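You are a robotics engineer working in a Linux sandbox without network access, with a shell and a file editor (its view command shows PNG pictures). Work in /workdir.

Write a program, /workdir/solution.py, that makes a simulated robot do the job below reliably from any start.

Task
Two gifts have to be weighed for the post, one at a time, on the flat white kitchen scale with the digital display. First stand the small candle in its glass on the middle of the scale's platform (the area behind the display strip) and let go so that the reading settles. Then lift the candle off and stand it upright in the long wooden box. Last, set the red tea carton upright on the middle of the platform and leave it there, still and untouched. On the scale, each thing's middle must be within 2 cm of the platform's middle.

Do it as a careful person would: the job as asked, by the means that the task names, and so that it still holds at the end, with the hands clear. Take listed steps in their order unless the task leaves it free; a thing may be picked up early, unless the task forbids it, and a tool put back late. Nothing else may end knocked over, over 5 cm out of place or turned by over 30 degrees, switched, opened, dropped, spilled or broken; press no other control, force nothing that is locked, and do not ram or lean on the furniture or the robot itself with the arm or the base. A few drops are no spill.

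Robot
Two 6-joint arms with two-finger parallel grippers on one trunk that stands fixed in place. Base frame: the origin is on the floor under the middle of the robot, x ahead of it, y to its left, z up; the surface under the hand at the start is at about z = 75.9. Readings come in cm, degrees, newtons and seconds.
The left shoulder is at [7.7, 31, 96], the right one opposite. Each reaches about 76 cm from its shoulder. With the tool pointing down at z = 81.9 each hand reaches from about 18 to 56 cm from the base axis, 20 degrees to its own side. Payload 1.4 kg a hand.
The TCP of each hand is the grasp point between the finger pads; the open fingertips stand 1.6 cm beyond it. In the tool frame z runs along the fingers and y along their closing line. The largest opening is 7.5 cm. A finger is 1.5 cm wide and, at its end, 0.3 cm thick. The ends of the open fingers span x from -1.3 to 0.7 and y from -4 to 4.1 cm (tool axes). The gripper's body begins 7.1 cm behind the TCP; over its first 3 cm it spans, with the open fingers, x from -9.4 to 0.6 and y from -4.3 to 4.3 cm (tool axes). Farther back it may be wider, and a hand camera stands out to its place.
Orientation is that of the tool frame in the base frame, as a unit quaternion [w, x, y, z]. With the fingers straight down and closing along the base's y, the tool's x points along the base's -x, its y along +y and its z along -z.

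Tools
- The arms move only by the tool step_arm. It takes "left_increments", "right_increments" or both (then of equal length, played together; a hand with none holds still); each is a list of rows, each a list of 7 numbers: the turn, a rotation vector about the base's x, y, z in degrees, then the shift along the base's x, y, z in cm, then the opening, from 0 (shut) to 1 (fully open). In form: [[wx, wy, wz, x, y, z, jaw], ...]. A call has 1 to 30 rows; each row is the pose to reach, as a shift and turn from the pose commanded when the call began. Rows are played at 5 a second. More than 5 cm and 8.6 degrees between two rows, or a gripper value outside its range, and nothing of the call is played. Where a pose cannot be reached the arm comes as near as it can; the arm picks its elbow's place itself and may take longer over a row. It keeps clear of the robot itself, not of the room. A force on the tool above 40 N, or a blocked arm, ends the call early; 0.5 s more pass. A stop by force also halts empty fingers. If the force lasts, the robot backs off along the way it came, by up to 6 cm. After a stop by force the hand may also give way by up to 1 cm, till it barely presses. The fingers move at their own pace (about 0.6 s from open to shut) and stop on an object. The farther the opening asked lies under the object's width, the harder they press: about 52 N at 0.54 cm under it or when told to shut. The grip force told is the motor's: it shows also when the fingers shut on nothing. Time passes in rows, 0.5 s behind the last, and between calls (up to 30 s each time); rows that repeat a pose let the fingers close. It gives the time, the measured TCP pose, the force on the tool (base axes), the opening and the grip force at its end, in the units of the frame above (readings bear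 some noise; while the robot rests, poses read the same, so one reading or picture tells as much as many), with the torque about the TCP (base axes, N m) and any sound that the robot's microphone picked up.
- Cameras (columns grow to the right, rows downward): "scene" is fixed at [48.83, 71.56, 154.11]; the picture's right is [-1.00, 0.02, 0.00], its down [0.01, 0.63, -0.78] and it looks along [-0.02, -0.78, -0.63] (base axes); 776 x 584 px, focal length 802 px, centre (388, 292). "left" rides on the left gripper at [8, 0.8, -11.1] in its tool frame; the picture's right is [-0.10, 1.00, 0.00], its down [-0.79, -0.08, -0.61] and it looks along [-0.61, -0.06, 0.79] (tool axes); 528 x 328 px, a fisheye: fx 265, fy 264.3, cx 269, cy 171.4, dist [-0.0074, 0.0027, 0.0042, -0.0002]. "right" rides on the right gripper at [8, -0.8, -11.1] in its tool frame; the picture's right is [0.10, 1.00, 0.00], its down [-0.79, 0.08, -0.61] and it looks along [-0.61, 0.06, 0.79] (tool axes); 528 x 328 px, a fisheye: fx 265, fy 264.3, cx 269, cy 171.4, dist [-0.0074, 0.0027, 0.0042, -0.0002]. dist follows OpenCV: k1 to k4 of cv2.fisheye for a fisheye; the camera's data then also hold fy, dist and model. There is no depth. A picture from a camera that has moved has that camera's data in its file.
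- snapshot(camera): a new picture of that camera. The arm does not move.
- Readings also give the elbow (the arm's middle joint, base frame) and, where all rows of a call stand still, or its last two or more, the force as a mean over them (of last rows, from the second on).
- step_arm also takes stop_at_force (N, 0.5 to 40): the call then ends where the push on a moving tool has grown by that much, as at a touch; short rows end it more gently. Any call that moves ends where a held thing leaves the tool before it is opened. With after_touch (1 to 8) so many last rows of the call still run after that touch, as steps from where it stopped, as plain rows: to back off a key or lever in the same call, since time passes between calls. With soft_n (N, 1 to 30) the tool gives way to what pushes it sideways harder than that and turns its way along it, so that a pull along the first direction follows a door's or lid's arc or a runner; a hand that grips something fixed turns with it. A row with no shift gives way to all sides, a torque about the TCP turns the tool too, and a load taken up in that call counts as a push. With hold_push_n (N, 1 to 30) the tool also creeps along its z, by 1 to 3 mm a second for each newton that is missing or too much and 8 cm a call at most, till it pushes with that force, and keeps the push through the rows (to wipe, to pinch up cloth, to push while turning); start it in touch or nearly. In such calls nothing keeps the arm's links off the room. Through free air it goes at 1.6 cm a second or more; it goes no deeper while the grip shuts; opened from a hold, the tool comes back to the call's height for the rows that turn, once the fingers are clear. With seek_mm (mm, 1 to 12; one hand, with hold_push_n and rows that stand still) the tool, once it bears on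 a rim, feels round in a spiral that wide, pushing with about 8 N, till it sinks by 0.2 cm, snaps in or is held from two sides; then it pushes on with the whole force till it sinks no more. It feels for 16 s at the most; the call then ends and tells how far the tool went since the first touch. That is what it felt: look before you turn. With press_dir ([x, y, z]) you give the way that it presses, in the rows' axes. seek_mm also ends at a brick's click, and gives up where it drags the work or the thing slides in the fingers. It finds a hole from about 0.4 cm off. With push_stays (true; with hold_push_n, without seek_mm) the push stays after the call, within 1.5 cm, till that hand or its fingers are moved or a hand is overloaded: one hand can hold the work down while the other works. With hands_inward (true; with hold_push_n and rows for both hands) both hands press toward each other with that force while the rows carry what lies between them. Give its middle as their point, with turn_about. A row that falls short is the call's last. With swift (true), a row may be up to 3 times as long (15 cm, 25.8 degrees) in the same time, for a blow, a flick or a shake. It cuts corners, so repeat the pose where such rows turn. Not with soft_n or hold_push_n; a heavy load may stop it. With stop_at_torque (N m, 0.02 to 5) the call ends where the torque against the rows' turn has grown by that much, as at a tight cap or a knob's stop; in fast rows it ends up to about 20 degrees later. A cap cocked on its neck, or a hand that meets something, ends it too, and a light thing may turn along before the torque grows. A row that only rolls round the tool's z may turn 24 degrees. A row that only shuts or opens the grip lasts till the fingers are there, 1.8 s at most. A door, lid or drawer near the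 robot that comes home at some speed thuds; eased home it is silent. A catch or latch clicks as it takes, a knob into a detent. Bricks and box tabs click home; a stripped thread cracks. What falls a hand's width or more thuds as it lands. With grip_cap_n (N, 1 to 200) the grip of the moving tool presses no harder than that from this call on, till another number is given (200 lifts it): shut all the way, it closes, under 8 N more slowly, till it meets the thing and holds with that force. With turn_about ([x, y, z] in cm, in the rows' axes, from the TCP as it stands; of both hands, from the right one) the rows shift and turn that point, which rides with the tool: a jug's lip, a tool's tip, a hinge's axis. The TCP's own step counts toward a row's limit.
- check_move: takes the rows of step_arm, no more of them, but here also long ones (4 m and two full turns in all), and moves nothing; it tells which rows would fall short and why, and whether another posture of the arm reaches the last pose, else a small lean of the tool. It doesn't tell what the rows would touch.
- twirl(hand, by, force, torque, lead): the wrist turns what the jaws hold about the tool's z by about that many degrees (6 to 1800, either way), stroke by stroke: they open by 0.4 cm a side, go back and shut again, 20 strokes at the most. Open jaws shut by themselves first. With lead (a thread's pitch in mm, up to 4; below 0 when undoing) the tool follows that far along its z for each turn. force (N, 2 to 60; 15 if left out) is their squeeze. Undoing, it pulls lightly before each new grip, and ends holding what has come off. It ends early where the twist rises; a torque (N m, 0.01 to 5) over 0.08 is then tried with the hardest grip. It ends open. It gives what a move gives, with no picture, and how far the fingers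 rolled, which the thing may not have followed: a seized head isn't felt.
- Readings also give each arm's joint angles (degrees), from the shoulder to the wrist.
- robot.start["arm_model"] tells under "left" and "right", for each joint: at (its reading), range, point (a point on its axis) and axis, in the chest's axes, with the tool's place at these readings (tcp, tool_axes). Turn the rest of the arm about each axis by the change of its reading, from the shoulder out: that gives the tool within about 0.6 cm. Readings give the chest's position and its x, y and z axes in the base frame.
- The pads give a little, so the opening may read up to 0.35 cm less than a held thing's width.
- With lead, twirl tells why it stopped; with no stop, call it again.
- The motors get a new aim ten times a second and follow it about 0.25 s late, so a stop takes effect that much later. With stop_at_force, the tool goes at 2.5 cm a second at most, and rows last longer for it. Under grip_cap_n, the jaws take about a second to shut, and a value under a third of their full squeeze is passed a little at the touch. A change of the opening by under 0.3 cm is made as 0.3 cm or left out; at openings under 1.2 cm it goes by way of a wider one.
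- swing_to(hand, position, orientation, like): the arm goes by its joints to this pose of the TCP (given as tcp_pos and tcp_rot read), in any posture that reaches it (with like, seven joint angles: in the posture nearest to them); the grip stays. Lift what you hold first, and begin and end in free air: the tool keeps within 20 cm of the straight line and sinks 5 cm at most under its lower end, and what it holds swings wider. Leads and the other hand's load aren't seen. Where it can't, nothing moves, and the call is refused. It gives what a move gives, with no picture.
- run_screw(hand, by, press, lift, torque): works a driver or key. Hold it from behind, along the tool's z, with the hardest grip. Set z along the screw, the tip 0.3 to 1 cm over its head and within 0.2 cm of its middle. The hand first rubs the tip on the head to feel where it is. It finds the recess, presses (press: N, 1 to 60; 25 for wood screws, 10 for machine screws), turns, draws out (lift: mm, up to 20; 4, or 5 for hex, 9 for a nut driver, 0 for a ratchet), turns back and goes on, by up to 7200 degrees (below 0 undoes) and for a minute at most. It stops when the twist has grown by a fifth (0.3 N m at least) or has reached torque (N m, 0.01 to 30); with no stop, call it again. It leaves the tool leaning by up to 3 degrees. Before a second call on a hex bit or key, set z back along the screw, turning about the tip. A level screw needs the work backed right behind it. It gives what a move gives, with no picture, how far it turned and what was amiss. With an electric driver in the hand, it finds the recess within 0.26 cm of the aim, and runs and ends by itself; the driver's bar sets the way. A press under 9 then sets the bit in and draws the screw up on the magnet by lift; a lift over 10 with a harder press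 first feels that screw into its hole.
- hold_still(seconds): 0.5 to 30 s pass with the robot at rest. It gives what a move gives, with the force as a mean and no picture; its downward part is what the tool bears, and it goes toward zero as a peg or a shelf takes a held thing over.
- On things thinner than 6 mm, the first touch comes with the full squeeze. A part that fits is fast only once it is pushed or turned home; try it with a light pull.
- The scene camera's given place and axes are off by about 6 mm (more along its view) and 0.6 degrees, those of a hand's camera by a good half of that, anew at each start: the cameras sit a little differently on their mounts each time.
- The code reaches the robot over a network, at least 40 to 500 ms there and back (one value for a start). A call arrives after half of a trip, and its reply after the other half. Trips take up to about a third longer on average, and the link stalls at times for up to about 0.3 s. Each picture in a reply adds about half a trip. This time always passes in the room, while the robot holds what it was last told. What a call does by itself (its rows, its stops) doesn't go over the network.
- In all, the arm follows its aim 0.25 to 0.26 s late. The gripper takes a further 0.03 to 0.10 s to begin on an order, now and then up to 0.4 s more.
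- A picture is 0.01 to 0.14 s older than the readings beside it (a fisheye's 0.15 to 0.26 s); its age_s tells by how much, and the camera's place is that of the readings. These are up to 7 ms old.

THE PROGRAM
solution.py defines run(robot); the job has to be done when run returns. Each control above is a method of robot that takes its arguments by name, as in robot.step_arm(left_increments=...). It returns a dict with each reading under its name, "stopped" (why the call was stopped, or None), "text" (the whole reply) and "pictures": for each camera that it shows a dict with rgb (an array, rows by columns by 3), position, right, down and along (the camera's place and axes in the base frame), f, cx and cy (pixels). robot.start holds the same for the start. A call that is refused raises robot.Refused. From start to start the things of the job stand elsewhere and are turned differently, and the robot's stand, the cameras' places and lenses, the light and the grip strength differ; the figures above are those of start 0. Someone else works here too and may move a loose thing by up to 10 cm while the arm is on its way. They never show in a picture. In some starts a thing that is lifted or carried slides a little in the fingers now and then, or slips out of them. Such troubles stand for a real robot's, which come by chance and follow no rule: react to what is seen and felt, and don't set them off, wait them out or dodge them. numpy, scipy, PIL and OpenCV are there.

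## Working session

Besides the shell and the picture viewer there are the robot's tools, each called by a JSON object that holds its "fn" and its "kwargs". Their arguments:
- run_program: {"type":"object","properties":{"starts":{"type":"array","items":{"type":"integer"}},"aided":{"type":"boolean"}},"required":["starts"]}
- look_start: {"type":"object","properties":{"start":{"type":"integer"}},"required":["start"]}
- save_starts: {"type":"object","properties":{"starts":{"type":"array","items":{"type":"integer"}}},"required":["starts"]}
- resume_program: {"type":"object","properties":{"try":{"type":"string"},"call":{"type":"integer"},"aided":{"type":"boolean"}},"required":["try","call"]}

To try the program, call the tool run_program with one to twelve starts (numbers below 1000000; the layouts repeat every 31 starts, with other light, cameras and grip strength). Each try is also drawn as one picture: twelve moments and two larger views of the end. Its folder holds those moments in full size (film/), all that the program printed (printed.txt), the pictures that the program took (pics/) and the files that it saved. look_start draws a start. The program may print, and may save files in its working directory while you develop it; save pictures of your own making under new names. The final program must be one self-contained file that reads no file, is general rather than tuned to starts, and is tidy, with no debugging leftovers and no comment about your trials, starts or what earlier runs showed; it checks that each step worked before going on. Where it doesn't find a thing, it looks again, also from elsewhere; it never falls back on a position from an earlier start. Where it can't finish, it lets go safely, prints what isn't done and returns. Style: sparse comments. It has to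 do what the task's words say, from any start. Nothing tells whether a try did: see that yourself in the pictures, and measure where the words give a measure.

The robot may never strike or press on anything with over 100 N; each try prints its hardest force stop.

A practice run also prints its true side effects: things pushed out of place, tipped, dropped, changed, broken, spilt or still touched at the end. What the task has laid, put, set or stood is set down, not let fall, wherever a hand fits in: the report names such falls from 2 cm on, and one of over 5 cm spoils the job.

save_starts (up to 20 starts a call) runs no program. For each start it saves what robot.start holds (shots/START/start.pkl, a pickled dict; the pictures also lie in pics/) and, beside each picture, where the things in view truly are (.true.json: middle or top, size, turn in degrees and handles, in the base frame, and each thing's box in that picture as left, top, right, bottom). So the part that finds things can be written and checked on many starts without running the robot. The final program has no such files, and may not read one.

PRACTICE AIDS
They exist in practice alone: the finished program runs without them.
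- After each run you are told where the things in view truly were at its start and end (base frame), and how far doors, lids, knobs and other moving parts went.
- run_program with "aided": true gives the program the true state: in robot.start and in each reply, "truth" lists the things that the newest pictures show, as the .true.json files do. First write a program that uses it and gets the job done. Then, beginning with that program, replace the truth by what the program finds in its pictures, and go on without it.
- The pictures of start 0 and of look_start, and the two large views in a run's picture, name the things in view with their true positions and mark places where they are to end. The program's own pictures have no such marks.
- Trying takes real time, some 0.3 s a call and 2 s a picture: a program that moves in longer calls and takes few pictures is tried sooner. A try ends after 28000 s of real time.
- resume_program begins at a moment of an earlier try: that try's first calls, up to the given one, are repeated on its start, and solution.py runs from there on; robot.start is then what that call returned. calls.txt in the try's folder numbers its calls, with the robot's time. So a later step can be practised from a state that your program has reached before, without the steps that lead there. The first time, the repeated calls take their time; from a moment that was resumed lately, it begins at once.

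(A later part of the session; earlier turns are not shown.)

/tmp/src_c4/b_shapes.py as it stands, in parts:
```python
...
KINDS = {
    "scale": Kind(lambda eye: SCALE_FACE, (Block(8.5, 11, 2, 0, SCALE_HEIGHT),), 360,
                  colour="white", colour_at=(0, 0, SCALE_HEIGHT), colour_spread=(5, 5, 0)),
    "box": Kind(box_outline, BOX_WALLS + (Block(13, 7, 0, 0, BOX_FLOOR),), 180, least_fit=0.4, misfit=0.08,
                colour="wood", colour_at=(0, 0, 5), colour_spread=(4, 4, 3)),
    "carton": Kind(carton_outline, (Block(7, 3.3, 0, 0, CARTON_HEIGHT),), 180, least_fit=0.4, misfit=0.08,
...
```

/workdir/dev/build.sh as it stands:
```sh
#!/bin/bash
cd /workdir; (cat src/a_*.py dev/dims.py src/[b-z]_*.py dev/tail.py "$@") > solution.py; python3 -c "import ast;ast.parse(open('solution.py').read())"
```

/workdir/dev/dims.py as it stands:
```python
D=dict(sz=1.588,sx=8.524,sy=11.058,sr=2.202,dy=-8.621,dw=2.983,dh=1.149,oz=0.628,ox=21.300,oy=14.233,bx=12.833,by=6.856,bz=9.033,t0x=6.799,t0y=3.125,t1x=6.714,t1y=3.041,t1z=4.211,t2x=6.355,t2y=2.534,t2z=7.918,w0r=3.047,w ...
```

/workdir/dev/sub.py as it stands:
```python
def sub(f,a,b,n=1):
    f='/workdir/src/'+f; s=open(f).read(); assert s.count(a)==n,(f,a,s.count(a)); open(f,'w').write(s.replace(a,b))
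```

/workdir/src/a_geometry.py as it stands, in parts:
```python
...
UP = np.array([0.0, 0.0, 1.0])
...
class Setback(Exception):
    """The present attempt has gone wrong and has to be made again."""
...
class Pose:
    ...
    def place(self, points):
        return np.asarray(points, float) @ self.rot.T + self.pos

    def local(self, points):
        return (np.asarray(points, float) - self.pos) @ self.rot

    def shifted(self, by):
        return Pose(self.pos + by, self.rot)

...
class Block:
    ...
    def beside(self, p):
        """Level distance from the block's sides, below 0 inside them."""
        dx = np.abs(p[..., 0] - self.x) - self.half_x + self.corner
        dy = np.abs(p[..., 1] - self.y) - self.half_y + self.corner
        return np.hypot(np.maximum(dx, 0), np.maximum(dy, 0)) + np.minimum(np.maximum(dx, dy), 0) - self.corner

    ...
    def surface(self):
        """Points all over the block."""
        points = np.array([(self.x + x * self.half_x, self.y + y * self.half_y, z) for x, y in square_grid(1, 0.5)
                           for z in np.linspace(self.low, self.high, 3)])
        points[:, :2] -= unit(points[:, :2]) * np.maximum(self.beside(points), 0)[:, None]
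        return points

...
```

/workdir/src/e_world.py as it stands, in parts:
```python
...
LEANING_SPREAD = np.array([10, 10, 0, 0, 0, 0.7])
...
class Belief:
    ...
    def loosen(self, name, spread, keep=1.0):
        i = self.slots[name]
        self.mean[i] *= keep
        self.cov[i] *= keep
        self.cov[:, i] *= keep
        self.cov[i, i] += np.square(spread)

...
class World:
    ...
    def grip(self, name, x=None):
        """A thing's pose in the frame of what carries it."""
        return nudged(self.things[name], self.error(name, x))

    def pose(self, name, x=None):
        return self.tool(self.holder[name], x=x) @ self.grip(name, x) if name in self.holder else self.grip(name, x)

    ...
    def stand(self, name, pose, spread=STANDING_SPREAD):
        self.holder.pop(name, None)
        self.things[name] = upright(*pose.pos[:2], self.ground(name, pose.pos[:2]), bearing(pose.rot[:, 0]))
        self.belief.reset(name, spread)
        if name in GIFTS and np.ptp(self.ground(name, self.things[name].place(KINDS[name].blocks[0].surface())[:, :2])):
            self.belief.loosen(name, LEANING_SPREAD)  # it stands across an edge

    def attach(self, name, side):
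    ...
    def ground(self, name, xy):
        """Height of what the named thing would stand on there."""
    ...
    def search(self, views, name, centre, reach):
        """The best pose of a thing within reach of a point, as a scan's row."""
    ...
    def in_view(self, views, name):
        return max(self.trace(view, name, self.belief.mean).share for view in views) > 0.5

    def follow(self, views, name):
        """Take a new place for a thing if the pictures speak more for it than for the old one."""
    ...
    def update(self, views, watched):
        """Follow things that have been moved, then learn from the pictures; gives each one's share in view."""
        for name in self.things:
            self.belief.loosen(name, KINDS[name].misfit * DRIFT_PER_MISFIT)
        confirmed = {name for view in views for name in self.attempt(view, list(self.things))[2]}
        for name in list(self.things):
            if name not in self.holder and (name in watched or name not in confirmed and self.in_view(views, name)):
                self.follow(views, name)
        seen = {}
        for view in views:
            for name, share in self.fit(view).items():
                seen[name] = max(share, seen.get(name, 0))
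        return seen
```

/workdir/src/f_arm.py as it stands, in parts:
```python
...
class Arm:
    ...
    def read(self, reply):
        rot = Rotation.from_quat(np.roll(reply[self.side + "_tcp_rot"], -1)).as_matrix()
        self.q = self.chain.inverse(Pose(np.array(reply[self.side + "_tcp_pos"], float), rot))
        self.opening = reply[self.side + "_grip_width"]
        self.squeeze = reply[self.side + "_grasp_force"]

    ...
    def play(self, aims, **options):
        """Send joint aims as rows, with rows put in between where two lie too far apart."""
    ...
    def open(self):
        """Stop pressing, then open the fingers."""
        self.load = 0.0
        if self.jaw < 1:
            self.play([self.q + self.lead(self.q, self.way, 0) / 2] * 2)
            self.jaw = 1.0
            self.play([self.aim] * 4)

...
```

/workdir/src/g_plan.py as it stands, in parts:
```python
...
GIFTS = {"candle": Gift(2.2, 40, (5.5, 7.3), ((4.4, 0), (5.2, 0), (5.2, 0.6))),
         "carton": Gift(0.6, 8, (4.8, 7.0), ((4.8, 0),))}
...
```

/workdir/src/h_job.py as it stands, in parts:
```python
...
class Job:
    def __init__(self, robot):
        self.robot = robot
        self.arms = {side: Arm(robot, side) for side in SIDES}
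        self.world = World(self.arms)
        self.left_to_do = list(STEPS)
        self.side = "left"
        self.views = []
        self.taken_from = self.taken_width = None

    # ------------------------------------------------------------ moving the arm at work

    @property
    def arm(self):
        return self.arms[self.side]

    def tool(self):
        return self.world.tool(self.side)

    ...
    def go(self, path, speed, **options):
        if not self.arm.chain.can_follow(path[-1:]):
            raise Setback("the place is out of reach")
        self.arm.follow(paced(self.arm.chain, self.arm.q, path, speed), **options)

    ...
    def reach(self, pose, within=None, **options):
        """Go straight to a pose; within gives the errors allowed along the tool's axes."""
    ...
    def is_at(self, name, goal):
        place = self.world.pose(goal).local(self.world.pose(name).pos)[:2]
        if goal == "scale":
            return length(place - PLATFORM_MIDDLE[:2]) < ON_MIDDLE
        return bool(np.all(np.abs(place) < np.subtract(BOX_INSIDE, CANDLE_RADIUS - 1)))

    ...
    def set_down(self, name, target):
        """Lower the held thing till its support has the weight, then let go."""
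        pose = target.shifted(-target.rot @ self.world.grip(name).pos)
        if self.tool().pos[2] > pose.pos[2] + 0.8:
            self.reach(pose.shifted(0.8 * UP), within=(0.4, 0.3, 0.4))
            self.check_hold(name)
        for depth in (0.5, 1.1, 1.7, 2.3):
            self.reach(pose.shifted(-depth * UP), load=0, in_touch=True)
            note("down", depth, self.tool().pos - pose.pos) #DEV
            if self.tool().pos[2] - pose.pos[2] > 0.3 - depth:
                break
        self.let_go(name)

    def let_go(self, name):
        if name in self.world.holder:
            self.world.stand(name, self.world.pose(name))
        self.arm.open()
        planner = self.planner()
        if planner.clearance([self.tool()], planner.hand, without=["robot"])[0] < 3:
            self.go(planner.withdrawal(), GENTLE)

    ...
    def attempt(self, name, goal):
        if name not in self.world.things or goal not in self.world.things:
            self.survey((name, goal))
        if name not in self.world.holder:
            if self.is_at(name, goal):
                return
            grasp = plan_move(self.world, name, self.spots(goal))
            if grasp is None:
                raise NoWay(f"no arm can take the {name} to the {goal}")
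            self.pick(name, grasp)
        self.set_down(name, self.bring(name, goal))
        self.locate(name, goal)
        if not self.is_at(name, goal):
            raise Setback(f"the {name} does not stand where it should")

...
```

```bash
cd /workdir && python3 - <<'E'
exec(open('dev/sub.py').read())
sub('h_job.py','''        self.taken_from = self.taken_width = None

''','''        self.taken_from = self.taken_width = None
        self.retakes = 0

''')
sub('h_job.py','''                break
        self.let_go(name)
''','''                break
        self.retakes = 0
        self.let_go(name)
''')
sub('h_job.py','''        else:
            self.let_go(name)
        if isinstance''','''        else:
            if name in self.world.holder:
                self.retakes = 3  # it has slipped out: even where it fell into its place, it is stood anew
            self.let_go(name)
        if isinstance''')
sub('h_job.py','''            if self.is_at(name, goal):
                return
            grasp''','''            if self.is_at(name, goal) and self.retakes <= 0:
                return
            self.retakes -= 1
            grasp''')
sub('e_world.py','''        if name in GIFTS and np.ptp(self.ground(name, self.things[name].place(KINDS[name].blocks[0].surface())[:, :2])):
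            self.belief.loosen(name, LEANING_SPREAD)  # it stands across an edge
''','''        around = self.things[name].place(1.25 * KINDS[name].blocks[0].surface())
        if name in GIFTS and np.ptp(self.ground(name, around[:, :2])):
            self.belief.loosen(name, LEANING_SPREAD)  # it may stand across an edge
''')
sub('e_world.py','''            if name not in self.holder and (name in watched or name not in confirmed and self.in_view(views, name)):
                self.follow(views, name)
''','''            leaning = name in confirmed and self.pose(name).rot[2, 2] < np.cos(np.radians(7))
            doubtful = name in watched and not leaning or name not in confirmed and self.in_view(views, name)
            if doubtful and name not in self.holder:
                self.follow(views, name)
''')
E
grep -n "def \|^[a-zA-Z_]* *=" dev/new.py | cut -c1-160; cat dev/replay.py; sed -n 1,40p runs/014_start1/calls.txt | head -5
```

```text
7:def start_of(s): return pickle.load(open(f'/workdir/shots/{s}/start.pkl','rb'))
8:def log_of(run): return pickle.load(open(f'/workdir/runs/{run}/log.pkl','rb'))
9:NAMES={'jar candle':'candle','tea box':'carton','peg box':'box','kitchen scale':'scale','oval tray':'tray','table pepper shaker':'shaker','table salt shaker':
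10:def true_things(truth,complete=True):
22:def shot_truth(s): return true_things([t for c in ('scene','left','right') for t in json.load(open(f'/workdir/shots/{s}/pics/000_{c}.true.json'))['things']])
24:    def __init__(s,start,side): s.side=side; s.chain=Chain(start,side); s.update(start)
25:    def update(s,r):
29:def fake_world(start): return World({k:FakeArm(start,k) for k in SIDES})
30:def put_truth(w,T,spread=None):
33:def draw(w,view,names=None,S=1.5,x=None,mask=True):
42:def views_of(run):
48:def fmt(rep): return ' '.join(f'{n[:6]}:{m:.2f}/{s:.1f}' for n,(m,s) in rep.items())
49:def rebuild():
51:def dim_tables(keys):
56:def dim_normal(w,v,names,keys,tabs,reach=2.5,info=0,pull=0):
73:_ff=World.fine_fit
74:def _fine(s,*a): s.prior=(s.belief.mean.copy(),s.belief.cov.copy()); return _ff(s,*a)
76:def save_dims(): open('/workdir/dev/dims.py','w').write('D=dict('+','.join(f'{k}={v:.3f}' for k,v in D.items())+')\n')
78:def plot(P,title='',size=(500,380)):
89:VERBOSE=True
90:def note(*a):
92:def goal_spots(w,goal):
95:def rpose(r,s): return Pose(np.array(r[s+'_tcp_pos']),Rotation.from_quat(np.roll(r[s+'_tcp_rot'],-1)).as_matrix())
96:def aims(run):
"""replay.py RUN : runs the try's own solution.py on its logged replies"""
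import os; os.environ["OMP_NUM_THREADS"]=os.environ["OPENBLAS_NUM_THREADS"]="1"
import sys,pickle,numpy as np
run=sys.argv[1]; L=pickle.load(open(f'/workdir/runs/{run}/log.pkl','rb')); os.makedirs('/tmp/rp',exist_ok=True); os.chdir('/tmp/rp')
G={}; exec(compile(open(f'/workdir/runs/{run}/solution.py').read(),'sol','exec'),G)
class Fake:
    start=L[0][1]; Refused=KeyError; i=0
    def __getattr__(s,k):
        def call(**kw):
            Fake.i+=1; assert L[Fake.i][0]==k,(Fake.i,k); return L[Fake.i][1]
        return call
if __name__=='__main__':
    job=G['Job'](G['Spy'](Fake()))
    try: job.do()
    except Exception:
        tb=sys.exc_info()[2]
        while tb.tb_next and tb.tb_frame.f_code.co_name!='rough_fit': tb=tb.tb_next
        v=tb.tb_frame.f_locals; print(Fake.i,sys.exc_info()[1],np.isfinite(v['slopes']).all(),np.isfinite(v['root']).all(),np.abs(v['slopes']).max(),np.abs(v['root']).max())
        pickle.dump(v['slopes'].reshape(-1,len(v['x']))@v['root'],open('/tmp/svd.pkl','wb'))
1 3.7 s step_arm
2 6.9 s step_arm
3 7.1 s snapshot
4 11.4 s step_arm
5 11.6 s snapshot
```

```bash
cd /workdir && cat > /tmp/drop2.py <<'E'
import random
DROPPED = set()
_hover = Job.hover
def hover(self, name, spots):
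    key = len(self.left_to_do)
    if key in DROPPED: return _hover(self, name, spots)
    DROPPED.add(key); go = self.go
    def cut(path, speed, **o):
        if key == 2: n = len(path)
        else:
            w = self.world; want = random.SystemRandom().uniform(0.3, 3.0)
            d = [KINDS['scale'].blocks[0].beside(w.pose('scale').local((w.tool(self.side, q) @ w.grip(name)).pos)) for q in path]
            n = int(np.argmin(np.abs(np.array(d) - want))) + 1
        go(path[:n], speed, **o)
        if key == 2: self.reach(self.tool().shifted(-5 * UP))
        self.arm.jaw = 1.0; self.arm.play([self.arm.aim] * 4)
        r = self.robot.snapshot(camera="scene"); t = TRUTH.get(name)
        print("DROP", name, "from", self.world.pose(name).pos.round(1), "to", t and (t[0], t[2], t[3] == len(LOG) - 1))
        raise Setback("dropped")
    self.go = cut
    try: _hover(self, name, spots)
    finally: del self.go
Job.hover = hover
E
dev/build.sh /tmp/drop2.py && echo ok
```

```text
ok
```

{"fn": "run_program", "kwargs": {"starts": [1,4,10,13,16,19,25,30], "aided": true}}

```text
start 1: the program ran to its end; ended at 309 s after 133 calls; force stops 0; side effects: jar candle tipped; picture: runs/015_start1/film.png
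truly, at the start (base frame, cm): jar candle middle [71.2, -16.8, 80.1], turned 135.0 degrees; kitchen scale pan top [57.1, 2.3, 77.8], turned -135.0 degrees; peg box top [67.6, 29.0, 76.7], turned -37.0 degrees; tea box middle [41.0, -9.9, 79.9], turned 135.0 degrees; kitchen scale tare button middle [45.9, 5.7, 77.9], slid to -0.0 (shut 0.0, open 0.2); kitchen scale middle [55.9, 3.5, 76.9], turned -135.0 degrees; peg box middle [67.6, 29.0, 80.5], turned -37.0 degrees; table pepper shaker middle [60.0, -21.8, 81.0], turned 135.0 degrees; table salt shaker middle [63.3, -26.5, 81.0], turned 135.0 degrees
truly, at the end (base frame, cm): jar candle middle [61.8, 27.5, 80.0], turned -41.0 degrees; kitchen scale pan top [57.1, 2.3, 77.8], turned -135.0 degrees; peg box top [66.4, 24.2, 76.7], turned -24.0 degrees; tea box middle [41.0, -9.9, 79.9], turned 135.0 degrees
truly, parts that move: kitchen scale tare button slides from 0 (shut) to 2 (open) mm: -0 at the start, -0 to -0 on the way, -0 at the end; table lamp switch turns from 0 (shut) to 50 (open) degrees: 50 at the start, 50 to 50 on the way, 50 at the end
DROP candle from [64.7 -6.8 81.9] to (array([64.6, -7.6, 80.2]), 20, True)
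Setback: dropped
Setback: the place is out of reach
Setback: stopped in row 11 (right hand): the held thing left the tool; the commanded pose is now the measured one
Setback: the place is out of reach
Setback: the candle has shifted in the fingers
Setback: there is no free way for the arm
Setback: there is no free way for the arm
Setback: there is no free way for the arm
Giving up: there is no free way for the arm
Not done: the candle in the box
Not done: the carton on the scale
calls 134 cpu 94

start 4: the program ran to its end; ended at 396 s after 185 calls; force stops 1, the hardest at 40 N; side effects: peg box was pushed out of place; picture: runs/015_start4/film.png
truly, at the start (base frame, cm): jar candle middle [76.9, 11.1, 80.1], turned -135.0 degrees; kitchen scale pan top [57.8, -3.0, 77.8], turned -45.0 degrees; peg box top [31.2, 11.6, 76.7], turned -29.0 degrees; tea box middle [70.0, -19.1, 79.9], turned -135.0 degrees; peg box middle [31.2, 11.6, 80.5], turned -29.0 degrees; kitchen scale tare button middle [54.4, -14.2, 77.9], slid to -0.0 (shut 0.0, open 0.2); kitchen scale middle [56.6, -4.2, 76.9], turned -45.0 degrees; wad of napkins middle [76.2, 22.7, 83.6], turned -95.0 degrees; wad of napkins middle [77.9, 22.2, 84.0], turned -95.0 degrees; napkin holder middle [77.1, 22.6, 81.8], turned -95.0 degrees
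truly, at the end (base frame, cm): jar candle middle [36.5, 20.1, 80.0], turned -141.0 degrees; kitchen scale pan top [57.8, -3.0, 77.8], turned -45.0 degrees; peg box top [36.4, 20.3, 76.7], turned -28.0 degrees; tea box middle [57.8, -2.9, 81.7], turned -152.0 degrees; peg box middle [36.4, 20.3, 80.5], turned -28.0 degrees
truly, parts that move: kitchen scale tare button slides from 0 (shut) to 2 (open) mm: -0 at the start, -0 to -0 on the way, -0 at the end; table lamp switch turns from 0 (shut) to 50 (open) degrees: 50 at the start, 50 to 50 on the way, 50 at the end
Setback: something has been moved
DROP candle from [68.9  2.1 81.3] to (array([69.5,  3. , 80.6]), 10, True)
Setback: dropped
Setback: stopped in row 10 (right hand): the force on the tool passed its limit at 40 N (the readings are from after the stop); the commanded pose is now the measured one
Setback: there is no room to set the candle down
DROP carton from [ 63.3 -12.8  80.5] to (array([ 64.2, -13.1,  81.2]), 9, True)
Setback: dropped
calls 186 cpu 133

start 10: the program ran to its end; ended at 326 s after 151 calls; force stops 0; side effects: none; picture: runs/015_start10/film.png
truly, at the start (base frame, cm): jar candle middle [71.2, -16.8, 80.1], turned 135.0 degrees; kitchen scale pan top [57.1, 2.3, 77.8], turned -135.0 degrees; tea box middle [41.0, -9.9, 79.9], turned 135.0 degrees; kitchen scale tare button middle [45.9, 5.7, 77.9], slid to -0.0 (shut 0.0, open 0.2); kitchen scale middle [55.9, 3.5, 76.9], turned -135.0 degrees
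truly, at the end (base frame, cm): jar candle middle [71.5, 25.1, 80.0], turned 165.0 degrees; tea box middle [57.8, 2.6, 81.7], turned 153.0 degrees
truly, parts that move: kitchen scale tare button slides from 0 (shut) to 2 (open) mm: -0 at the start, -0 to -0 on the way, -0 at the end; table lamp switch turns from 0 (shut) to 50 (open) degrees: 50 at the start, 50 to 50 on the way, 50 at the end
DROP candle from [64.7 -6.6 80.9] to (array([65.1, -7.8, 80.1]), 18, True)
Setback: dropped
Setback: the place is out of reach
Setback: the candle has shifted in the fingers
DROP carton from [48.  -3.3 79.8] to (array([47.5, -3.6, 81.4]), 7, True)
Setback: dropped
Setback: something has been moved
calls 152 cpu 98

start 13: the program ran to its end; ended at 413 s after 204 calls; force stops 1, the hardest at 40 N; side effects: peg box was pushed out of place; picture: runs/015_start13/film.png
truly, at the start (base frame, cm): jar candle middle [73.3, 7.6, 80.1], turned -135.0 degrees; kitchen scale pan top [54.3, -6.5, 77.8], turned -45.0 degrees; peg box top [32.0, 5.2, 76.7], turned 134.0 degrees; tea box middle [66.5, -22.6, 79.9], turned -135.0 degrees; peg box middle [32.0, 5.2, 80.5], turned 134.0 degrees; kitchen scale tare button middle [50.8, -17.7, 77.9], slid to -0.0 (shut 0.0, open 0.2); kitchen scale middle [53.0, -7.8, 76.9], turned -45.0 degrees; wad of napkins middle [72.7, 19.2, 83.6], turned -95.0 degrees; wad of napkins middle [74.3, 18.6, 84.0], turned -95.0 degrees; napkin holder middle [73.5, 19.1, 81.8], turned -95.0 degrees
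truly, at the end (base frame, cm): jar candle middle [39.4, 14.5, 80.0], turned -150.0 degrees; kitchen scale pan top [54.2, -6.5, 77.8], turned -45.0 degrees; peg box top [39.1, 14.6, 76.7], turned 131.0 degrees; tea box middle [54.5, -6.6, 81.7], turned -155.0 degrees
truly, parts that move: kitchen scale tare button slides from 0 (shut) to 2 (open) mm: -0 at the start, -0 to -0 on the way, -0 at the end; table lamp switch turns from 0 (shut) to 50 (open) degrees: 50 at the start, 50 to 50 on the way, 50 at the end
DROP candle from [68.8 -5.8 81. ] to (array([69.2, -5.3, 79.9]), 12, True)
Setback: dropped
Setback: stopped in row 9 (right hand): the force on the tool passed its limit at 40 N (the readings are from after the stop); the commanded pose is now the measured one
Setback: there is no room to set the candle down
Setback: something has been moved
DROP carton from [ 61.7 -12.6  79.9] to (array([ 61.6, -13.4,  81.5]), 7, True)
Setback: dropped
calls 205 cpu 139

start 16: the program ran to its end; ended at 345 s after 181 calls; force stops 0; side effects: none; picture: runs/015_start16/film.png
truly, at the start (base frame, cm): jar candle middle [71.2, -16.8, 80.1], turned 135.0 degrees; kitchen scale pan top [57.1, 2.3, 77.8], turned -135.0 degrees; peg box top [72.9, 30.1, 76.7], turned 62.0 degrees; tea box middle [41.0, -9.9, 79.9], turned 135.0 degrees; kitchen scale tare button middle [45.9, 5.7, 77.9], slid to -0.0 (shut 0.0, open 0.2); kitchen scale middle [55.9, 3.5, 76.9], turned -135.0 degrees; peg box middle [72.9, 30.1, 80.5], turned 62.0 degrees; table pepper shaker middle [60.0, -21.8, 81.0], turned 135.0 degrees; table salt shaker middle [63.3, -26.5, 81.0], turned 135.0 degrees
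truly, at the end (base frame, cm): jar candle middle [77.9, 29.5, 80.0], turned 161.0 degrees; kitchen scale pan top [57.1, 2.3, 77.8], turned -135.0 degrees; peg box top [77.4, 29.1, 76.7], turned 63.0 degrees; tea box middle [57.2, 2.2, 81.7], turned 152.0 degrees
truly, parts that move: kitchen scale tare button slides from 0 (shut) to 2 (open) mm: -0 at the start, -0 to -0 on the way, -0 at the end; table lamp switch turns from 0 (shut) to 50 (open) degrees: 50 at the start, 50 to 50 on the way, 50 at the end
DROP candle from [65.1 -6.9 81.5] to (array([64.1, -8.1, 80.2]), 20, True)
Setback: dropped
Setback: the place is out of reach
DROP carton from [49.7 -2.9 80.4] to (array([48.6, -3.4, 81.6]), 6, True)
Setback: dropped
Setback: something has been moved
Setback: something has been moved
Setback: something has been moved
calls 182 cpu 105

start 19: the program ran to its end; ended at 285 s after 120 calls; force stops 0; side effects: jar candle tipped; jar candle was let fall 3 cm into its place; picture: runs/015_start19/film.png
truly, at the start (base frame, cm): jar candle middle [73.3, 7.6, 80.1], turned -135.0 degrees; kitchen scale pan top [54.3, -6.5, 77.8], turned -45.0 degrees; peg box top [29.8, 1.9, 76.7], turned -128.0 degrees; tea box middle [66.5, -22.6, 79.9], turned -135.0 degrees; peg box middle [29.8, 1.9, 80.5], turned -128.0 degrees; kitchen scale tare button middle [50.8, -17.7, 77.9], slid to -0.0 (shut 0.0, open 0.2); kitchen scale middle [53.0, -7.8, 76.9], turned -45.0 degrees; wad of napkins middle [72.7, 19.2, 83.6], turned -95.0 degrees
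truly, at the end (base frame, cm): jar candle middle [70.2, -5.2, 80.0], turned 145.0 degrees; kitchen scale pan top [54.3, -6.5, 77.8], turned -45.0 degrees; peg box top [29.8, 1.9, 76.7], turned -128.0 degrees; tea box middle [66.5, -22.6, 79.9], turned -135.0 degrees
truly, parts that move: kitchen scale tare button slides from 0 (shut) to 2 (open) mm: -0 at the start, -0 to -0 on the way, -0 at the end; table lamp switch turns from 0 (shut) to 50 (open) degrees: 50 at the start, 50 to 50 on the way, 50 at the end
DROP candle from [68.7 -6.3 82.9] to (array([68.4, -5.2, 80.7]), 12, True)
Setback: dropped
Setback: stopped in row 6 (right hand): the held thing left the tool; the commanded pose is now the measured one
Setback: the candle is not where it was
Setback: the candle is not where it was
Setback: the candle is not where it was
Setback: the candle is not where it was
Setback: the candle is not where it was
Setback: the candle is not where it was
Setback: the candle is not where it was
Setback: the candle is not where it was
Giving up: the candle is not where it was
Not done: the candle on the scale
Not done: the candle in the box
Not done: the carton on the scale
calls 121 cpu 106

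start 25: the program ran to its end; ended at 415 s after 194 calls; force stops 0; side effects: peg box was pushed out of place; picture: runs/015_start25/film.png
truly, at the start (base frame, cm): jar candle middle [71.2, -16.8, 80.1], turned 135.0 degrees; kitchen scale pan top [57.1, 2.3, 77.8], turned -135.0 degrees; peg box top [70.5, 31.2, 76.7], turned -127.0 degrees; tea box middle [41.0, -9.9, 79.9], turned 135.0 degrees; kitchen scale tare button middle [45.9, 5.7, 77.9], slid to -0.0 (shut 0.0, open 0.2); kitchen scale middle [55.9, 3.5, 76.9], turned -135.0 degrees; table pepper shaker middle [60.0, -21.8, 81.0], turned 135.0 degrees; table salt shaker middle [63.3, -26.5, 81.0], turned 135.0 degrees
truly, at the end (base frame, cm): jar candle middle [78.2, 26.5, 80.0], turned -159.0 degrees; kitchen scale pan top [57.1, 2.3, 77.8], turned -135.0 degrees; tea box middle [57.4, 2.2, 81.7], turned 151.0 degrees
truly, parts that move: kitchen scale tare button slides from 0 (shut) to 2 (open) mm: -0 at the start, -0 to -0 on the way, -0 at the end; table lamp switch turns from 0 (shut) to 50 (open) degrees: 50 at the start, 50 to 50 on the way, 50 at the end
Setback: something has been moved
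DROP candle from [64.5 -7.3 80.9] to (array([65. , -8.7, 79.9]), 11, True)
Setback: dropped
Setback: the place is out of reach
Setback: the box has been moved
Setback: there is no room to set the candle down
Setback: something has been moved
DROP carton from [50.2 -3.3 79.9] to (array([50.5, -4.6, 81.6]), 6, True)
Setback: dropped
calls 195 cpu 147

start 30: the program ran to its end; ended at 214 s after 95 calls; force stops 1, the hardest at 40 N; side effects: peg box was pushed out of place; picture: runs/015_start30/film.png
truly, at the start (base frame, cm): jar candle middle [73.3, 7.6, 80.1], turned -135.0 degrees; kitchen scale pan top [54.3, -6.5, 77.8], turned -45.0 degrees; peg box top [30.0, 10.6, 76.7], turned 128.0 degrees; tea box middle [66.5, -22.6, 79.9], turned -135.0 degrees; kitchen scale tare button middle [50.8, -17.7, 77.9], slid to -0.0 (shut 0.0, open 0.2); peg box middle [30.0, 10.6, 80.5], turned 128.0 degrees; kitchen scale middle [53.0, -7.8, 76.9], turned -45.0 degrees
truly, at the end (base frame, cm): jar candle middle [36.3, 23.7, 80.0], turned -98.0 degrees; kitchen scale pan top [54.3, -6.5, 77.8], turned -45.0 degrees; peg box top [36.3, 19.8, 76.7], turned 129.0 degrees; tea box middle [66.5, -22.6, 79.9], turned -135.0 degrees; peg box middle [36.3, 19.8, 80.5], turned 129.0 degrees
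truly, parts that move: kitchen scale tare button slides from 0 (shut) to 2 (open) mm: -0 at the start, -0 to -0 on the way, -0 at the end; table lamp switch turns from 0 (shut) to 50 (open) degrees: 50 at the start, 50 to 50 on the way, 50 at the end
DROP candle from [68.8 -5.1 80.5] to (array([69.1, -4.3, 80.6]), 9, True)
Setback: dropped
Setback: stopped in row 10 (right hand): the force on the tool passed its limit at 40 N (the readings are from after the stop); the commanded pose is now the measured one
Setback: there is no room to set the candle down
Setback: there is no room to set the candle down
Setback: there is no room to set the candle down
Giving up: there is no room to set the candle down
Not done: the candle in the box
Not done: the carton on the scale
calls 96 cpu 68
```

```bash
cd /workdir && python3 dev/ev.py runs/015_start30 runs/015_start4 runs/015_start19 runs/015_start1 runs/015_start25 2>&1 | grep -v "find scale" | cut -c1-150; grep -E "^\[(7[0-9]|8[0-9]|9[0-9]) " runs/015_start30/dev.txt | grep -vE "scale true|carton true" | cut -c1-200
```

```text
== 015_start30
   28 step_arm candle [68.8, -4.3, 83.2] -> [69.1, -4.3, 80.6] dyaw 6.0 tilt 9 
   29 AGAIN dropped
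   45 step_arm candle [69.1, -4.2, 80.6] -> [67.7, -4.7, 81.2] dyaw 0.0 tilt 12 held
   54 candle on scale, off by 0.1
   77 step_arm box [30.0, 10.6, 80.5] -> [30.8, 11.5, 80.5] dyaw 1.0 tilt 0 held
   78 step_arm box [30.8, 11.5, 80.5] -> [32.3, 13.7, 80.5] dyaw 0.0 tilt 0 held
   79 step_arm candle [34.0, 16.4, 80.1] -> [35.2, 18.7, 80.2] dyaw 3.0 tilt 4 held
   79 step_arm box [32.3, 13.7, 80.5] -> [33.7, 16.0, 80.5] dyaw -2.0 tilt 0 held
   80 step_arm candle [35.2, 18.7, 80.2] -> [36.3, 21.1, 80.4] dyaw 3.0 tilt 7 held
   80 step_arm box [33.7, 16.0, 80.5] -> [35.1, 18.2, 80.5] dyaw -1.0 tilt 0 held
   81 step_arm candle [36.3, 21.1, 80.4] -> [36.7, 22.8, 80.5] dyaw 2.0 tilt 10 held
   81 step_arm box [35.1, 18.2, 80.5] -> [36.0, 19.5, 80.5] dyaw 3.0 tilt 0 held
   82 step_arm candle [36.7, 22.8, 80.5] -> [36.7, 23.3, 80.5] dyaw 1.0 tilt 10 held
   82 step_arm box [36.0, 19.5, 80.5] -> [36.3, 19.8, 80.5] dyaw 0.0 tilt 0 held
   82 AGAIN stopped in row 10 (right hand): the force on the tool passed its limit at 40 N (the readings are from af
   84 MOVED box [ -0.13  29.63  10.75 130.38] [  0.39  36.    19.45 128.43]
   84 AGAIN there is no room to set the candle down
   86 AGAIN there is no room to set the candle down
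   88 AGAIN there is no room to set the candle down
   92 step_arm candle [36.8, 23.4, 80.5] -> [36.5, 23.8, 80.2] dyaw 1.0 tilt 3 
   93 step_arm candle [36.5, 23.8, 80.2] -> [36.3, 23.7, 80.0] dyaw 5.0 tilt 0 
== 015_start4
   14 step_arm candle [76.9, 11.1, 80.1] -> [76.0, 5.0, 80.1] dyaw -1.0 tilt 0 
   16 MOVED candle [-0.24 75.81 10.93  0.  ] [ 0.86 75.19  5.    0.  ]
   16 AGAIN something has been moved
   33 step_arm candle [69.3, 2.6, 83.5] -> [69.5, 3.0, 80.6] dyaw -5.0 tilt 10 
   34 AGAIN dropped
   48 step_arm candle [69.7, 3.1, 80.6] -> [68.9, 3.5, 82.3] dyaw 0.0 tilt 10 held
   58 candle on scale, off by 0.4
   81 step_arm box [31.2, 11.6, 80.5] -> [32.7, 14.1, 80.5] dyaw 0.0 tilt 0 held
   82 step_arm box [32.7, 14.1, 80.5] -> [34.1, 16.5, 80.5] dyaw 0.0 tilt 0 held
   83 step_arm box [34.1, 16.5, 80.5] -> [35.6, 19.0, 80.5] dyaw 0.0 tilt 0 held
   84 step_arm box [35.6, 19.0, 80.5] -> [36.1, 19.8, 80.5] dyaw 1.0 tilt 0 held
   85 step_arm box [36.1, 19.8, 80.5] -> [36.4, 20.3, 80.5] dyaw 0.0 tilt 0 held
   85 AGAIN stopped in row 10 (right hand): the force on the tool passed its limit at 40 N (the readings are from af
   87 MOVED box [ -0.05  30.8   11.87 150.56] [  0.39  35.6   20.34 151.57]
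   87 AGAIN there is no room to set the candle down
   92 step_arm candle [38.0, 22.6, 80.0] -> [57.0, -3.7, 84.0] dyaw -38.0 tilt 38 held
   93 step_arm candle [57.0, -3.7, 84.0] -> [57.0, -3.7, 82.5] dyaw 1.0 tilt 38 held
   94 step_arm candle [57.0, -3.7, 82.5] -> [57.6, -3.4, 83.7] dyaw 0.0 tilt 36 held
   95 step_arm candle [57.6, -3.4, 83.7] -> [56.9, -3.8, 82.4] dyaw 0.0 tilt 37 held
   96 step_arm candle [56.9, -3.8, 82.4] -> [57.1, -3.7, 83.2] dyaw 0.0 tilt 37 held
   97 step_arm candle [57.1, -3.7, 83.2] -> [57.2, -3.6, 82.4] dyaw 0.0 tilt 38 held
   100 step_arm candle [57.3, -3.6, 82.4] -> [53.9, -5.6, 81.1] dyaw 7.0 tilt 0 
   100 candle on scale, off by 4.7
   154 step_arm carton [64.0, -12.8, 83.7] -> [64.2, -13.1, 81.2] dyaw 0.0 tilt 9 
   155 AGAIN dropped
   156 step_arm carton [64.2, -13.1, 81.2] -> [64.6, -13.8, 80.8] dyaw 0.0 tilt 20 
   158 MOVED carton [ -0.08  63.61 -13.2   38.14] [  0.27  63.98 -15.6   33.15]
   169 step_arm carton [64.7, -13.8, 80.8] -> [64.3, -14.2, 82.9] dyaw 0.0 tilt 20 held
   180 carton on scale, off by 0.1
== 015_start19
   28 step_arm candle [67.6, -5.3, 82.9] -> [68.4, -5.2, 80.7] dyaw 8.0 tilt 12 
   29 AGAIN dropped
   45 step_arm candle [68.4, -5.2, 80.7] -> [67.1, -5.7, 81.6] dyaw 0.0 tilt 13 held
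   48 step_arm candle [67.1, -5.7, 81.6] -> [70.2, -5.2, 80.0] dyaw -51.0 tilt 77 
   48 AGAIN stopped in row 6 (right hand): the held thing left the tool; the commanded pose is now the measured one
   56 AGAIN the candle is not where it was
   64 AGAIN the candle is not where it was
   72 AGAIN the candle is not where it was
   80 AGAIN the candle is not where it was
   88 AGAIN the candle is not where it was
   96 AGAIN the candle is not where it was
   101 MOVED candle [-0.2  65.59 -7.04  0.  ] [ 0.28 70.46 -5.37  0.  ]
   110 AGAIN the candle is not where it was
   118 AGAIN the candle is not where it was
== 015_start1
   28 step_arm candle [63.8, -7.8, 83.2] -> [64.6, -7.6, 80.2] dyaw 5.0 tilt 20 
   29 AGAIN dropped
   39 AGAIN the place is out of reach
   53 step_arm candle [64.7, -7.7, 80.2] -> [63.7, -8.0, 81.7] dyaw 0.0 tilt 20 held
   56 step_arm candle [63.7, -8.0, 81.7] -> [58.2, 0.3, 81.1] dyaw 18.0 tilt 0 
   56 candle on scale, off by 2.3
   56 AGAIN stopped in row 11 (right hand): the held thing left the tool; the commanded pose is now the measured one
   61 MOVED candle [-0.3  57.89  2.84  0.  ] [ 0.45 58.02  0.77  0.  ]
   84 candle on scale, off by 0.3
   107 step_arm candle [68.0, 31.2, 80.2] -> [69.9, 31.2, 80.4] dyaw 0.0 tilt 7 held
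   108 step_arm candle [69.9, 31.2, 80.4] -> [72.3, 30.8, 80.6] dyaw 0.0 tilt 12 held
   108 step_arm box [67.9, 29.1, 80.5] -> [69.6, 29.3, 80.5] dyaw 0.0 tilt 0 held
   109 step_arm candle [72.3, 30.8, 80.6] -> [74.9, 30.1, 80.9] dyaw -2.0 tilt 20 held
   109 step_arm box [69.6, 29.3, 80.5] -> [70.8, 29.5, 80.5] dyaw 1.0 tilt 0 held
   110 step_arm candle [74.9, 30.1, 80.9] -> [77.2, 29.4, 81.1] dyaw -3.0 tilt 27 held
   110 step_arm box [70.8, 29.5, 80.5] -> [71.9, 29.9, 80.5] dyaw 0.0 tilt 0 held
   111 step_arm candle [77.2, 29.4, 81.1] -> [79.0, 28.9, 81.2] dyaw -3.0 tilt 33 held
   111 step_arm box [71.9, 29.9, 80.5] -> [72.7, 30.2, 80.5] dyaw 1.0 tilt 0 held
   112 step_arm candle [79.0, 28.9, 81.2] -> [81.0, 28.1, 82.1] dyaw -3.0 tilt 39 held
   112 step_arm box [72.7, 30.2, 80.5] -> [73.3, 30.5, 80.5] dyaw 1.0 tilt 0 held
   113 step_arm candle [81.0, 28.1, 82.1] -> [82.2, 28.2, 83.2] dyaw 1.0 tilt 46 held
   113 step_arm box [73.3, 30.5, 80.5] -> [74.5, 30.6, 80.5] dyaw -1.0 tilt 0 held
   113 AGAIN the place is out of reach
   116 step_arm candle [82.3, 28.2, 83.2] -> [63.9, 30.0, 90.0] dyaw 14.0 tilt 27 held
   118 MOVED box [ -0.19  67.74  29.14 144.25] [  0.53  74.27  31.32 145.77]
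   118 AGAIN the candle has shifted in the fingers
   120 AGAIN there is no free way for the arm
   122 AGAIN there is no free way for the arm
   124 AGAIN there is no free way for the arm
   125 step_arm candle [63.9, 30.0, 90.0] -> [66.3, 31.4, 86.9] dyaw 5.0 tilt 43 held
   125 step_arm box [74.5, 30.6, 80.5] -> [74.3, 30.3, 80.5] dyaw 1.0 tilt 0 held
   126 step_arm candle [66.3, 31.4, 86.9] -> [63.1, 29.8, 83.4] dyaw 9.0 tilt 54 held
   126 step_arm box [74.3, 30.3, 80.5] -> [70.9, 28.1, 80.5] dyaw 9.0 tilt 0 held
   129 step_arm candle [63.1, 29.5, 83.0] -> [63.8, 29.1, 82.2] dyaw -2.0 tilt 56 held
   131 step_arm candle [63.9, 29.1, 82.2] -> [65.8, 31.4, 80.0] dyaw 57.0 tilt 92 
   132 step_arm candle [65.8, 31.4, 80.0] -> [61.8, 27.5, 80.0] dyaw 0.0 tilt 92 
   132 step_arm box [70.5, 28.1, 80.5] -> [66.5, 24.2, 80.5] dyaw 1.0 tilt 0 
== 015_start25
   16 MOVED napkins [ -0.09  76.83 -23.62  48.1 ] [  0.25  82.61 -16.57 172.62]
   16 AGAIN something has been moved
   32 step_arm candle [64.2, -8.1, 83.5] -> [65.0, -8.7, 79.9] dyaw -3.0 tilt 11 
   33 AGAIN dropped
   47 step_arm candle [65.0, -8.7, 79.9] -> [64.1, -9.0, 81.3] dyaw 0.0 tilt 11 held
   56 candle on scale, off by 0.1
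   81 step_arm box [70.5, 31.2, 80.5] -> [72.1, 30.8, 80.5] dyaw 1.0 tilt 0 held
   82 step_arm candle [73.6, 27.8, 80.1] -> [76.0, 28.1, 80.3] dyaw 3.0 tilt 7 held
   82 step_arm box [72.1, 30.8, 80.5] -> [74.2, 30.5, 80.5] dyaw 0.0 tilt 0 held
   83 step_arm candle [76.0, 28.1, 80.3] -> [78.3, 28.5, 80.6] dyaw 2.0 tilt 12 held
   83 step_arm box [74.2, 30.5, 80.5] -> [76.0, 30.2, 80.5] dyaw 0.0 tilt 0 held
   84 step_arm candle [78.3, 28.5, 80.6] -> [80.2, 29.6, 81.1] dyaw 4.0 tilt 16 held
   84 step_arm box [76.0, 30.2, 80.5] -> [76.9, 29.8, 80.5] dyaw 1.0 tilt 0 held
   85 step_arm candle [80.2, 29.6, 81.1] -> [81.9, 29.9, 82.2] dyaw 0.0 tilt 20 held
   85 step_arm box [76.9, 29.8, 80.5] -> [78.1, 29.3, 80.5] dyaw 0.0 tilt 0 held
   86 step_arm candle [81.9, 29.9, 82.2] -> [82.7, 29.8, 83.4] dyaw -1.0 tilt 26 held
   86 step_arm box [78.1, 29.3, 80.5] -> [78.8, 29.0, 80.5] dyaw -1.0 tilt 0 held
   86 AGAIN the place is out of reach
   89 step_arm candle [82.7, 29.8, 83.4] -> [67.7, 29.0, 91.0] dyaw -1.0 tilt 28 held
   91 MOVED box [-0.21 69.72 32.54 52.53] [ 0.35 78.72 30.21 54.2 ]
   91 AGAIN the box has been moved
   93 AGAIN there is no room to set the candle down
   96 step_arm candle [67.7, 29.0, 91.0] -> [56.1, 2.8, 83.0] dyaw 3.0 tilt 27 held
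   97 step_arm candle [56.1, 2.8, 83.0] -> [56.7, 2.4, 82.1] dyaw -1.0 tilt 25 held
   98 step_arm candle [56.7, 2.4, 82.1] -> [57.2, 2.1, 82.1] dyaw 0.0 tilt 23 held
   100 step_arm candle [57.2, 2.1, 82.1] -> [55.4, 3.5, 81.1] dyaw -7.0 tilt 0 
   100 candle on scale, off by 2.1
   135 step_arm candle [78.1, 26.5, 80.9] -> [78.2, 26.5, 80.0] dyaw -2.0 tilt 0 
   142 step_arm carton [41.0, -9.9, 79.9] -> [48.8, -7.9, 79.9] dyaw -4.0 tilt 0 
   143 MOVED carton [ -0.06  40.66  -8.75 136.  ] [  0.26  48.53  -6.95 132.62]
   143 AGAIN something has been moved
   164 step_arm carton [50.7, -4.4, 83.8] -> [50.5, -4.6, 81.6] dyaw -1.0 tilt 6 
   165 AGAIN dropped
   166 step_arm carton [50.5, -4.6, 81.6] -> [49.4, -5.7, 80.9] dyaw -1.0 tilt 24 
   168 MOVED carton [ -0.07  50.16  -2.84 137.46] [  0.21  48.06  -5.69 136.85]
   179 step_arm carton [49.3, -5.9, 80.9] -> [48.6, -5.3, 82.3] dyaw 0.0 tilt 22 held
   189 carton on scale, off by 0.3
[70 t162]   follow right n=6 miss [ 0.1  -0.02 -0.07] [-0. -1. -1.  1. -0. -0.] [ 0.11 -0.27  0.34 -0.06 -0.22 -0.1 ] 6.66
[72 t162]  view 30 right scale:0.81/0.3 box:0.65/0.1 carton:0.69/0.6 tray:0.59/0.2 lamp:0.63/0.4 candle:0.67/0.8
[72 t162]  view 31 scene scale:0.84/0.6 box:0.74/1.0 carton:0.77/0.9 tray:0.78/0.3 lamp:0.45/0.7 shaker:0.89/1.0 second:0.82/0.5 napkin:0.53/0.7 candle:0.61/0.4
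[72 t162]     box true [30.  10.6 80.5] tilt 0 err [-0.22 -0.15  0.01] yaw 0.3 
[72 t162]     candle true [54.  -6.5 83.3] tilt 0 err [-0.18 -0.26 -0.04] yaw 0.0 [ 0.05  0.75 -0.04 -0.01  0.01  0.1 ]
[72 t162]   routes [46.01 50.45 47.81 45.71 50.62 50.39 48.44 54.26 54.35]
[73 t169]   follow right n=22 miss [-0.15 -0.33 -0.15] [ 1. -1. -1.  1.  1.  1.] [ 0.03  0.36 -0.78 -0.1  -0.04 -0.05] 6.47
[74 t171]   follow right n=9 miss [-0.04  0.08  0.08] [ 0.  1.  1. -1.  0.  0.] [-0.1   0.13 -0.1   0.22 -0.14 -0.22] 6.41
[75 t174]   follow right n=9 miss [-0.02  0.01  0.13] [ 0.  1.  1. -1.  0.  0.] [-0.13  0.27 -0.18  0.1  -0.13 -0.21] 6.41
[76 t177]   follow right n=9 miss [1.2  2.04 4.65] [ 0.  1.  1. -1.  0.  0.] [-0.22  4.66  1.72  0.29 -0.57  0.03] 6.38
[77 t179]   follow right n=9 miss [1.79 2.27 4.98] [ 0.  1.  1. -1.  0.  0.] [-0.21  4.45  1.43  2.33 -2.12  0.46] 6.38
[78 t182]   follow right n=9 miss [1.5  2.33 4.96] [ 0.  1.  1. -1.  0.  0.] [-0.34  4.09  0.79  3.67 -3.1   0.91] 6.41
[79 t185]   follow right n=9 miss [1.24 2.39 5.1 ] [ 0.  1.  1. -1.  0.  0.] [-0.36  3.78 -0.13  5.94 -2.83  1.42] 6.38
[80 t188]   follow right n=9 miss [1.19 2.46 5.27] [ 0.  1. -1. -1.  0.  0.] [-0.18  3.04  1.39  4.39 -1.76  0.91] 6.38
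[81 t190]   follow right n=9 miss [0.35 1.63 5.23] [ 0.  1. -1. -1.  0.  0.] [-0.1   4.76  0.35  0.32  0.02  0.07] 6.38
[82 t193] STOPPED time_s: 192.7
[82 t193] AGAIN stopped in row 10 (right hand): the force on the tool passed its limit at 40 N (the readings are from after the stop); the commanded pose is now the measured one
[84 t193] MOVED box [ -0.13  29.63  10.75 130.38] [  0.39  36.    19.45 128.43]
[84 t193]  view 32 right 
[84 t193]  view 33 scene scale:0.81/1.0 box:0.76/0.9 carton:0.76/1.0 tray:0.80/0.3 lamp:0.37/0.7 shaker:0.88/1.0 second:0.82/0.5 napkin:0.56/0.7 candle:0.35/0.4
[84 t193]     box true [36.3 19.8 80.5] tilt 0 err [-0.24 -0.21  0.  ] yaw -0.2 
[84 t193]     candle true [36.7 23.3 80.5] tilt 10 err [ 0.91  1.76 -0.27] yaw 0.0 [ 0.06 -3.47 -0.04  0.22  0.01  0.37]
[84 t193] AGAIN there is no room to set the candle down
[86 t193]  view 34 right 
[86 t193]  view 35 scene scale:0.81/1.0 box:0.76/0.9 carton:0.76/1.0 tray:0.80/0.3 lamp:0.38/0.7 shaker:0.88/1.0 second:0.90/0.4 napkin:0.55/0.7 candle:0.46/0.3
[86 t193]     box true [36.3 19.8 80.5] tilt 0 err [-0.24 -0.22  0.01] yaw -0.1 
[86 t193]     candle true [36.7 23.3 80.5] tilt 10 err [ 0.76  1.78 -0.87] yaw 0.0 [ 0.29 -8.85 -0.11  0.52  0.02  0.6 ]
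[86 t193] AGAIN there is no room to set the candle down
[88 t193]  view 36 right 
[88 t193]  view 37 scene scale:0.81/1.0 box:0.76/0.9 carton:0.75/1.0 tray:0.80/0.3 lamp:0.37/0.7 shaker:0.88/1.0 second:0.90/0.4 napkin:0.54/0.7 candle:0.61/0.3
[88 t193]     box true [36.3 19.8 80.5] tilt 0 err [-0.23 -0.22  0.01] yaw -0.1 
[88 t193]     candle true [36.7 23.3 80.5] tilt 10 err [ 0.5   1.78 -1.67] yaw 0.0 [  0.81 -13.61  -0.25   1.09   0.02   0.8 ]
[88 t193] AGAIN there is no room to set the candle down
[89 t197]   follow right n=3 miss [0.11 0.02 0.3 ] [ 0.  1. -1. -1.  0.  0.] [ 0.02  0.22 -0.09  0.36 -0.25 -0.1 ] 6.38
[90 t199]   follow right n=5 miss [-0.04  0.09  1.4 ] [ 0.  1. -1. -1. -1.  0.] [-0.06  1.98 -0.33 -1.3  -0.07 -0.19] 6.38
[90 t199] down 0.5 [-0.03  0.1   0.9 ]
[92 t202]   routes [433.5  359.37  49.27 152.49  29.3  113.74  98.81 305.82]
[93 t206]   follow right n=12 miss [-0.49 -0.4  -1.34] [ 1. -1.  1.  1.  1.  1.] [-0.37 -0.59 -2.05  1.94 -0.46  0.  ] 7.48
[93 t206]   routes [2.37 4.38 2.4  4.41 2.58 4.35 2.61 4.38 2.82 4.26 2.85 4.29 2.7  4.26 2.73 4.29]
[95 t214]   follow right n=31 miss [-0.06  0.62  0.06] [-1. -1. -1.  1. -1. -1.] [-0.88  0.86 -0.54 -0.59 -0.52 -0.69] 7.48
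```

```bash
cd /workdir && python3 - <<'E'
import re,glob,numpy as np
R=[]
for f in sorted(glob.glob('runs/01[0-4]_*/dev.txt')):
    lines=open(f).read().split('\n')
    for i,l in enumerate(lines):
        m=re.search(r'follow (\w+) n=(\d+) miss \[([^\]]*)\]',l)
        if m: R.append((np.linalg.norm([float(x) for x in m[3].split()]),f.split('/')[1],l[:150],'down' in lines[i+1]))
R.sort(reverse=True)
d=np.array([r[0] for r in R if not r[3]]); print(len(d),np.percentile(d,[50,90,99,99.9]))
for r in [r for r in R if not r[3]][:14]: print('%.1f'%r[0],r[1],r[2])
print()
for r in [r for r in R if r[3]][:4]: print('%.1f'%r[0],r[1],r[2])
E
```

```text
2395 [0.21118712 0.57965503 1.49555779 2.77303956]
3.1 011_start22 [26 t86]   follow left n=6 miss [-0.77  0.53 -2.92] [-1.  1. -1.  1. -1.  1.] [ 0.17 -2.72  1.44 -2.12  0.01  0.03] 7.5
2.9 011_start17 [52 t159]   follow left n=19 miss [-0.42 -0.1  -2.9 ] [-1.  1. -1.  1. -1. -1.] [-0.11 -3.78  2.26 -2.19 -0.34 -0.24] 6.66
2.9 013_start20 [78 t200]   follow right n=12 miss [1.52 0.7  2.37] [ 0. -1. -1.  1.  1.  1.] [ 0.07 -3.05  9.88 -5.2  -0.   -0.31] 7.49
2.6 010_start22 [33 t100]   follow left n=14 miss [ 1.23 -0.44  2.22] [ 1.  1. -1. -1.  1.  1.] [ 0.1   0.32  2.56  0.32 -0.3  -0.02] 7.5
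2.6 013_start0 [130 t276]   follow right n=12 miss [0.92 0.43 2.35] [ 0. -1. -1.  1.  0.  0.] [-0.18 -1.82  7.8  -4.54 -0.15 -0.04] 7.49
2.5 013_start20 [120 t286]   follow right n=12 miss [1.22 0.47 2.11] [-1. -1.  1.  1. -1. -1.] [-0.4  -1.39  6.4  -3.35 -0.24 -0.59] 7.49
2.4 010_start22 [216 t408]   follow right n=6 miss [ 0.82 -0.29  2.21] [ 1.  1. -1.  1.  1.  1.] [0.56 1.69 0.45 0.74 0.93 0.14] 7.49
2.3 010_start22 [108 t210]   follow left n=6 miss [ 0.69 -0.4   2.14] [-1.  1. -1.  1. -1. -1.] [-0.12  0.78  1.05  1.19 -0.11  0.31] 7.5
2.3 010_start22 [217 t410]   follow right n=1 miss [ 0.84 -0.31  2.08] [1. 1. 1. 0. 0. 0.] [ 0.35  1.59  0.53  1.16  0.69 -0.15] 7.49
2.3 010_start22 [211 t402]   follow right n=6 miss [ 0.85 -0.25  2.08] [ 1.  1. -1. -1.  1.  1.] [ 0.45  1.49  0.66  0.73  0.59 -0.41] 7.49
2.2 010_start22 [113 t218]   follow left n=6 miss [ 0.77 -0.47  2.05] [-1.  1. -1.  1. -1. -1.] [-0.12  0.18  2.07  0.81  0.07  0.41] 7.5
2.2 010_start22 [83 t171]   follow left n=6 miss [-0.53  0.   -2.17] [-1.  1. -1.  1. -1. -1.] [-0.17 -2.68  2.   -1.48  0.08  0.31] 7.5
2.2 010_start22 [218 t411]   follow right n=1 miss [ 0.8  -0.31  2.06] [1. 1. 1. 0. 0. 0.] [ 0.35  1.57  0.55  1.75  0.69 -0.3 ] 7.48
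2.2 010_start22 [219 t412]   follow right n=1 miss [ 0.75 -0.31  2.04] [1. 1. 1. 0. 0. 0.] [ 0.37  1.97 -0.34  3.    0.78 -0.46] 7.48

1.9 011_start17 [59 t171]   follow left n=5 miss [ 0.42 -0.12  1.87] [ 1.  1.  1. -1.  1. -1.] [-0.    1.1   1.47 -1.33  0.63 -0.47] 6.63
1.0 014_start1 [117 t270]   follow left n=4 miss [ 0.07 -0.09  1.  ] [ 1.  1.  1. -1. -1.  1.] [-0.12  0.94  0.31 -0.81 -0.13  0.06] 6.44
0.9 013_start0 [60 t133]   follow left n=4 miss [ 0.37 -0.16  0.85] [-1.  1. -1. -1. -1. -1.] [ 0.    0.44  0.59 -0.03 -0.17  0.45] 6.67
0.9 011_start15 [32 t98]   follow left n=4 miss [0.41 0.03 0.84] [-1.  1. -1. -1. -1.  1.] [ 0.22  0.52  0.28  0.37 -0.27  0.5 ] 6.94
```

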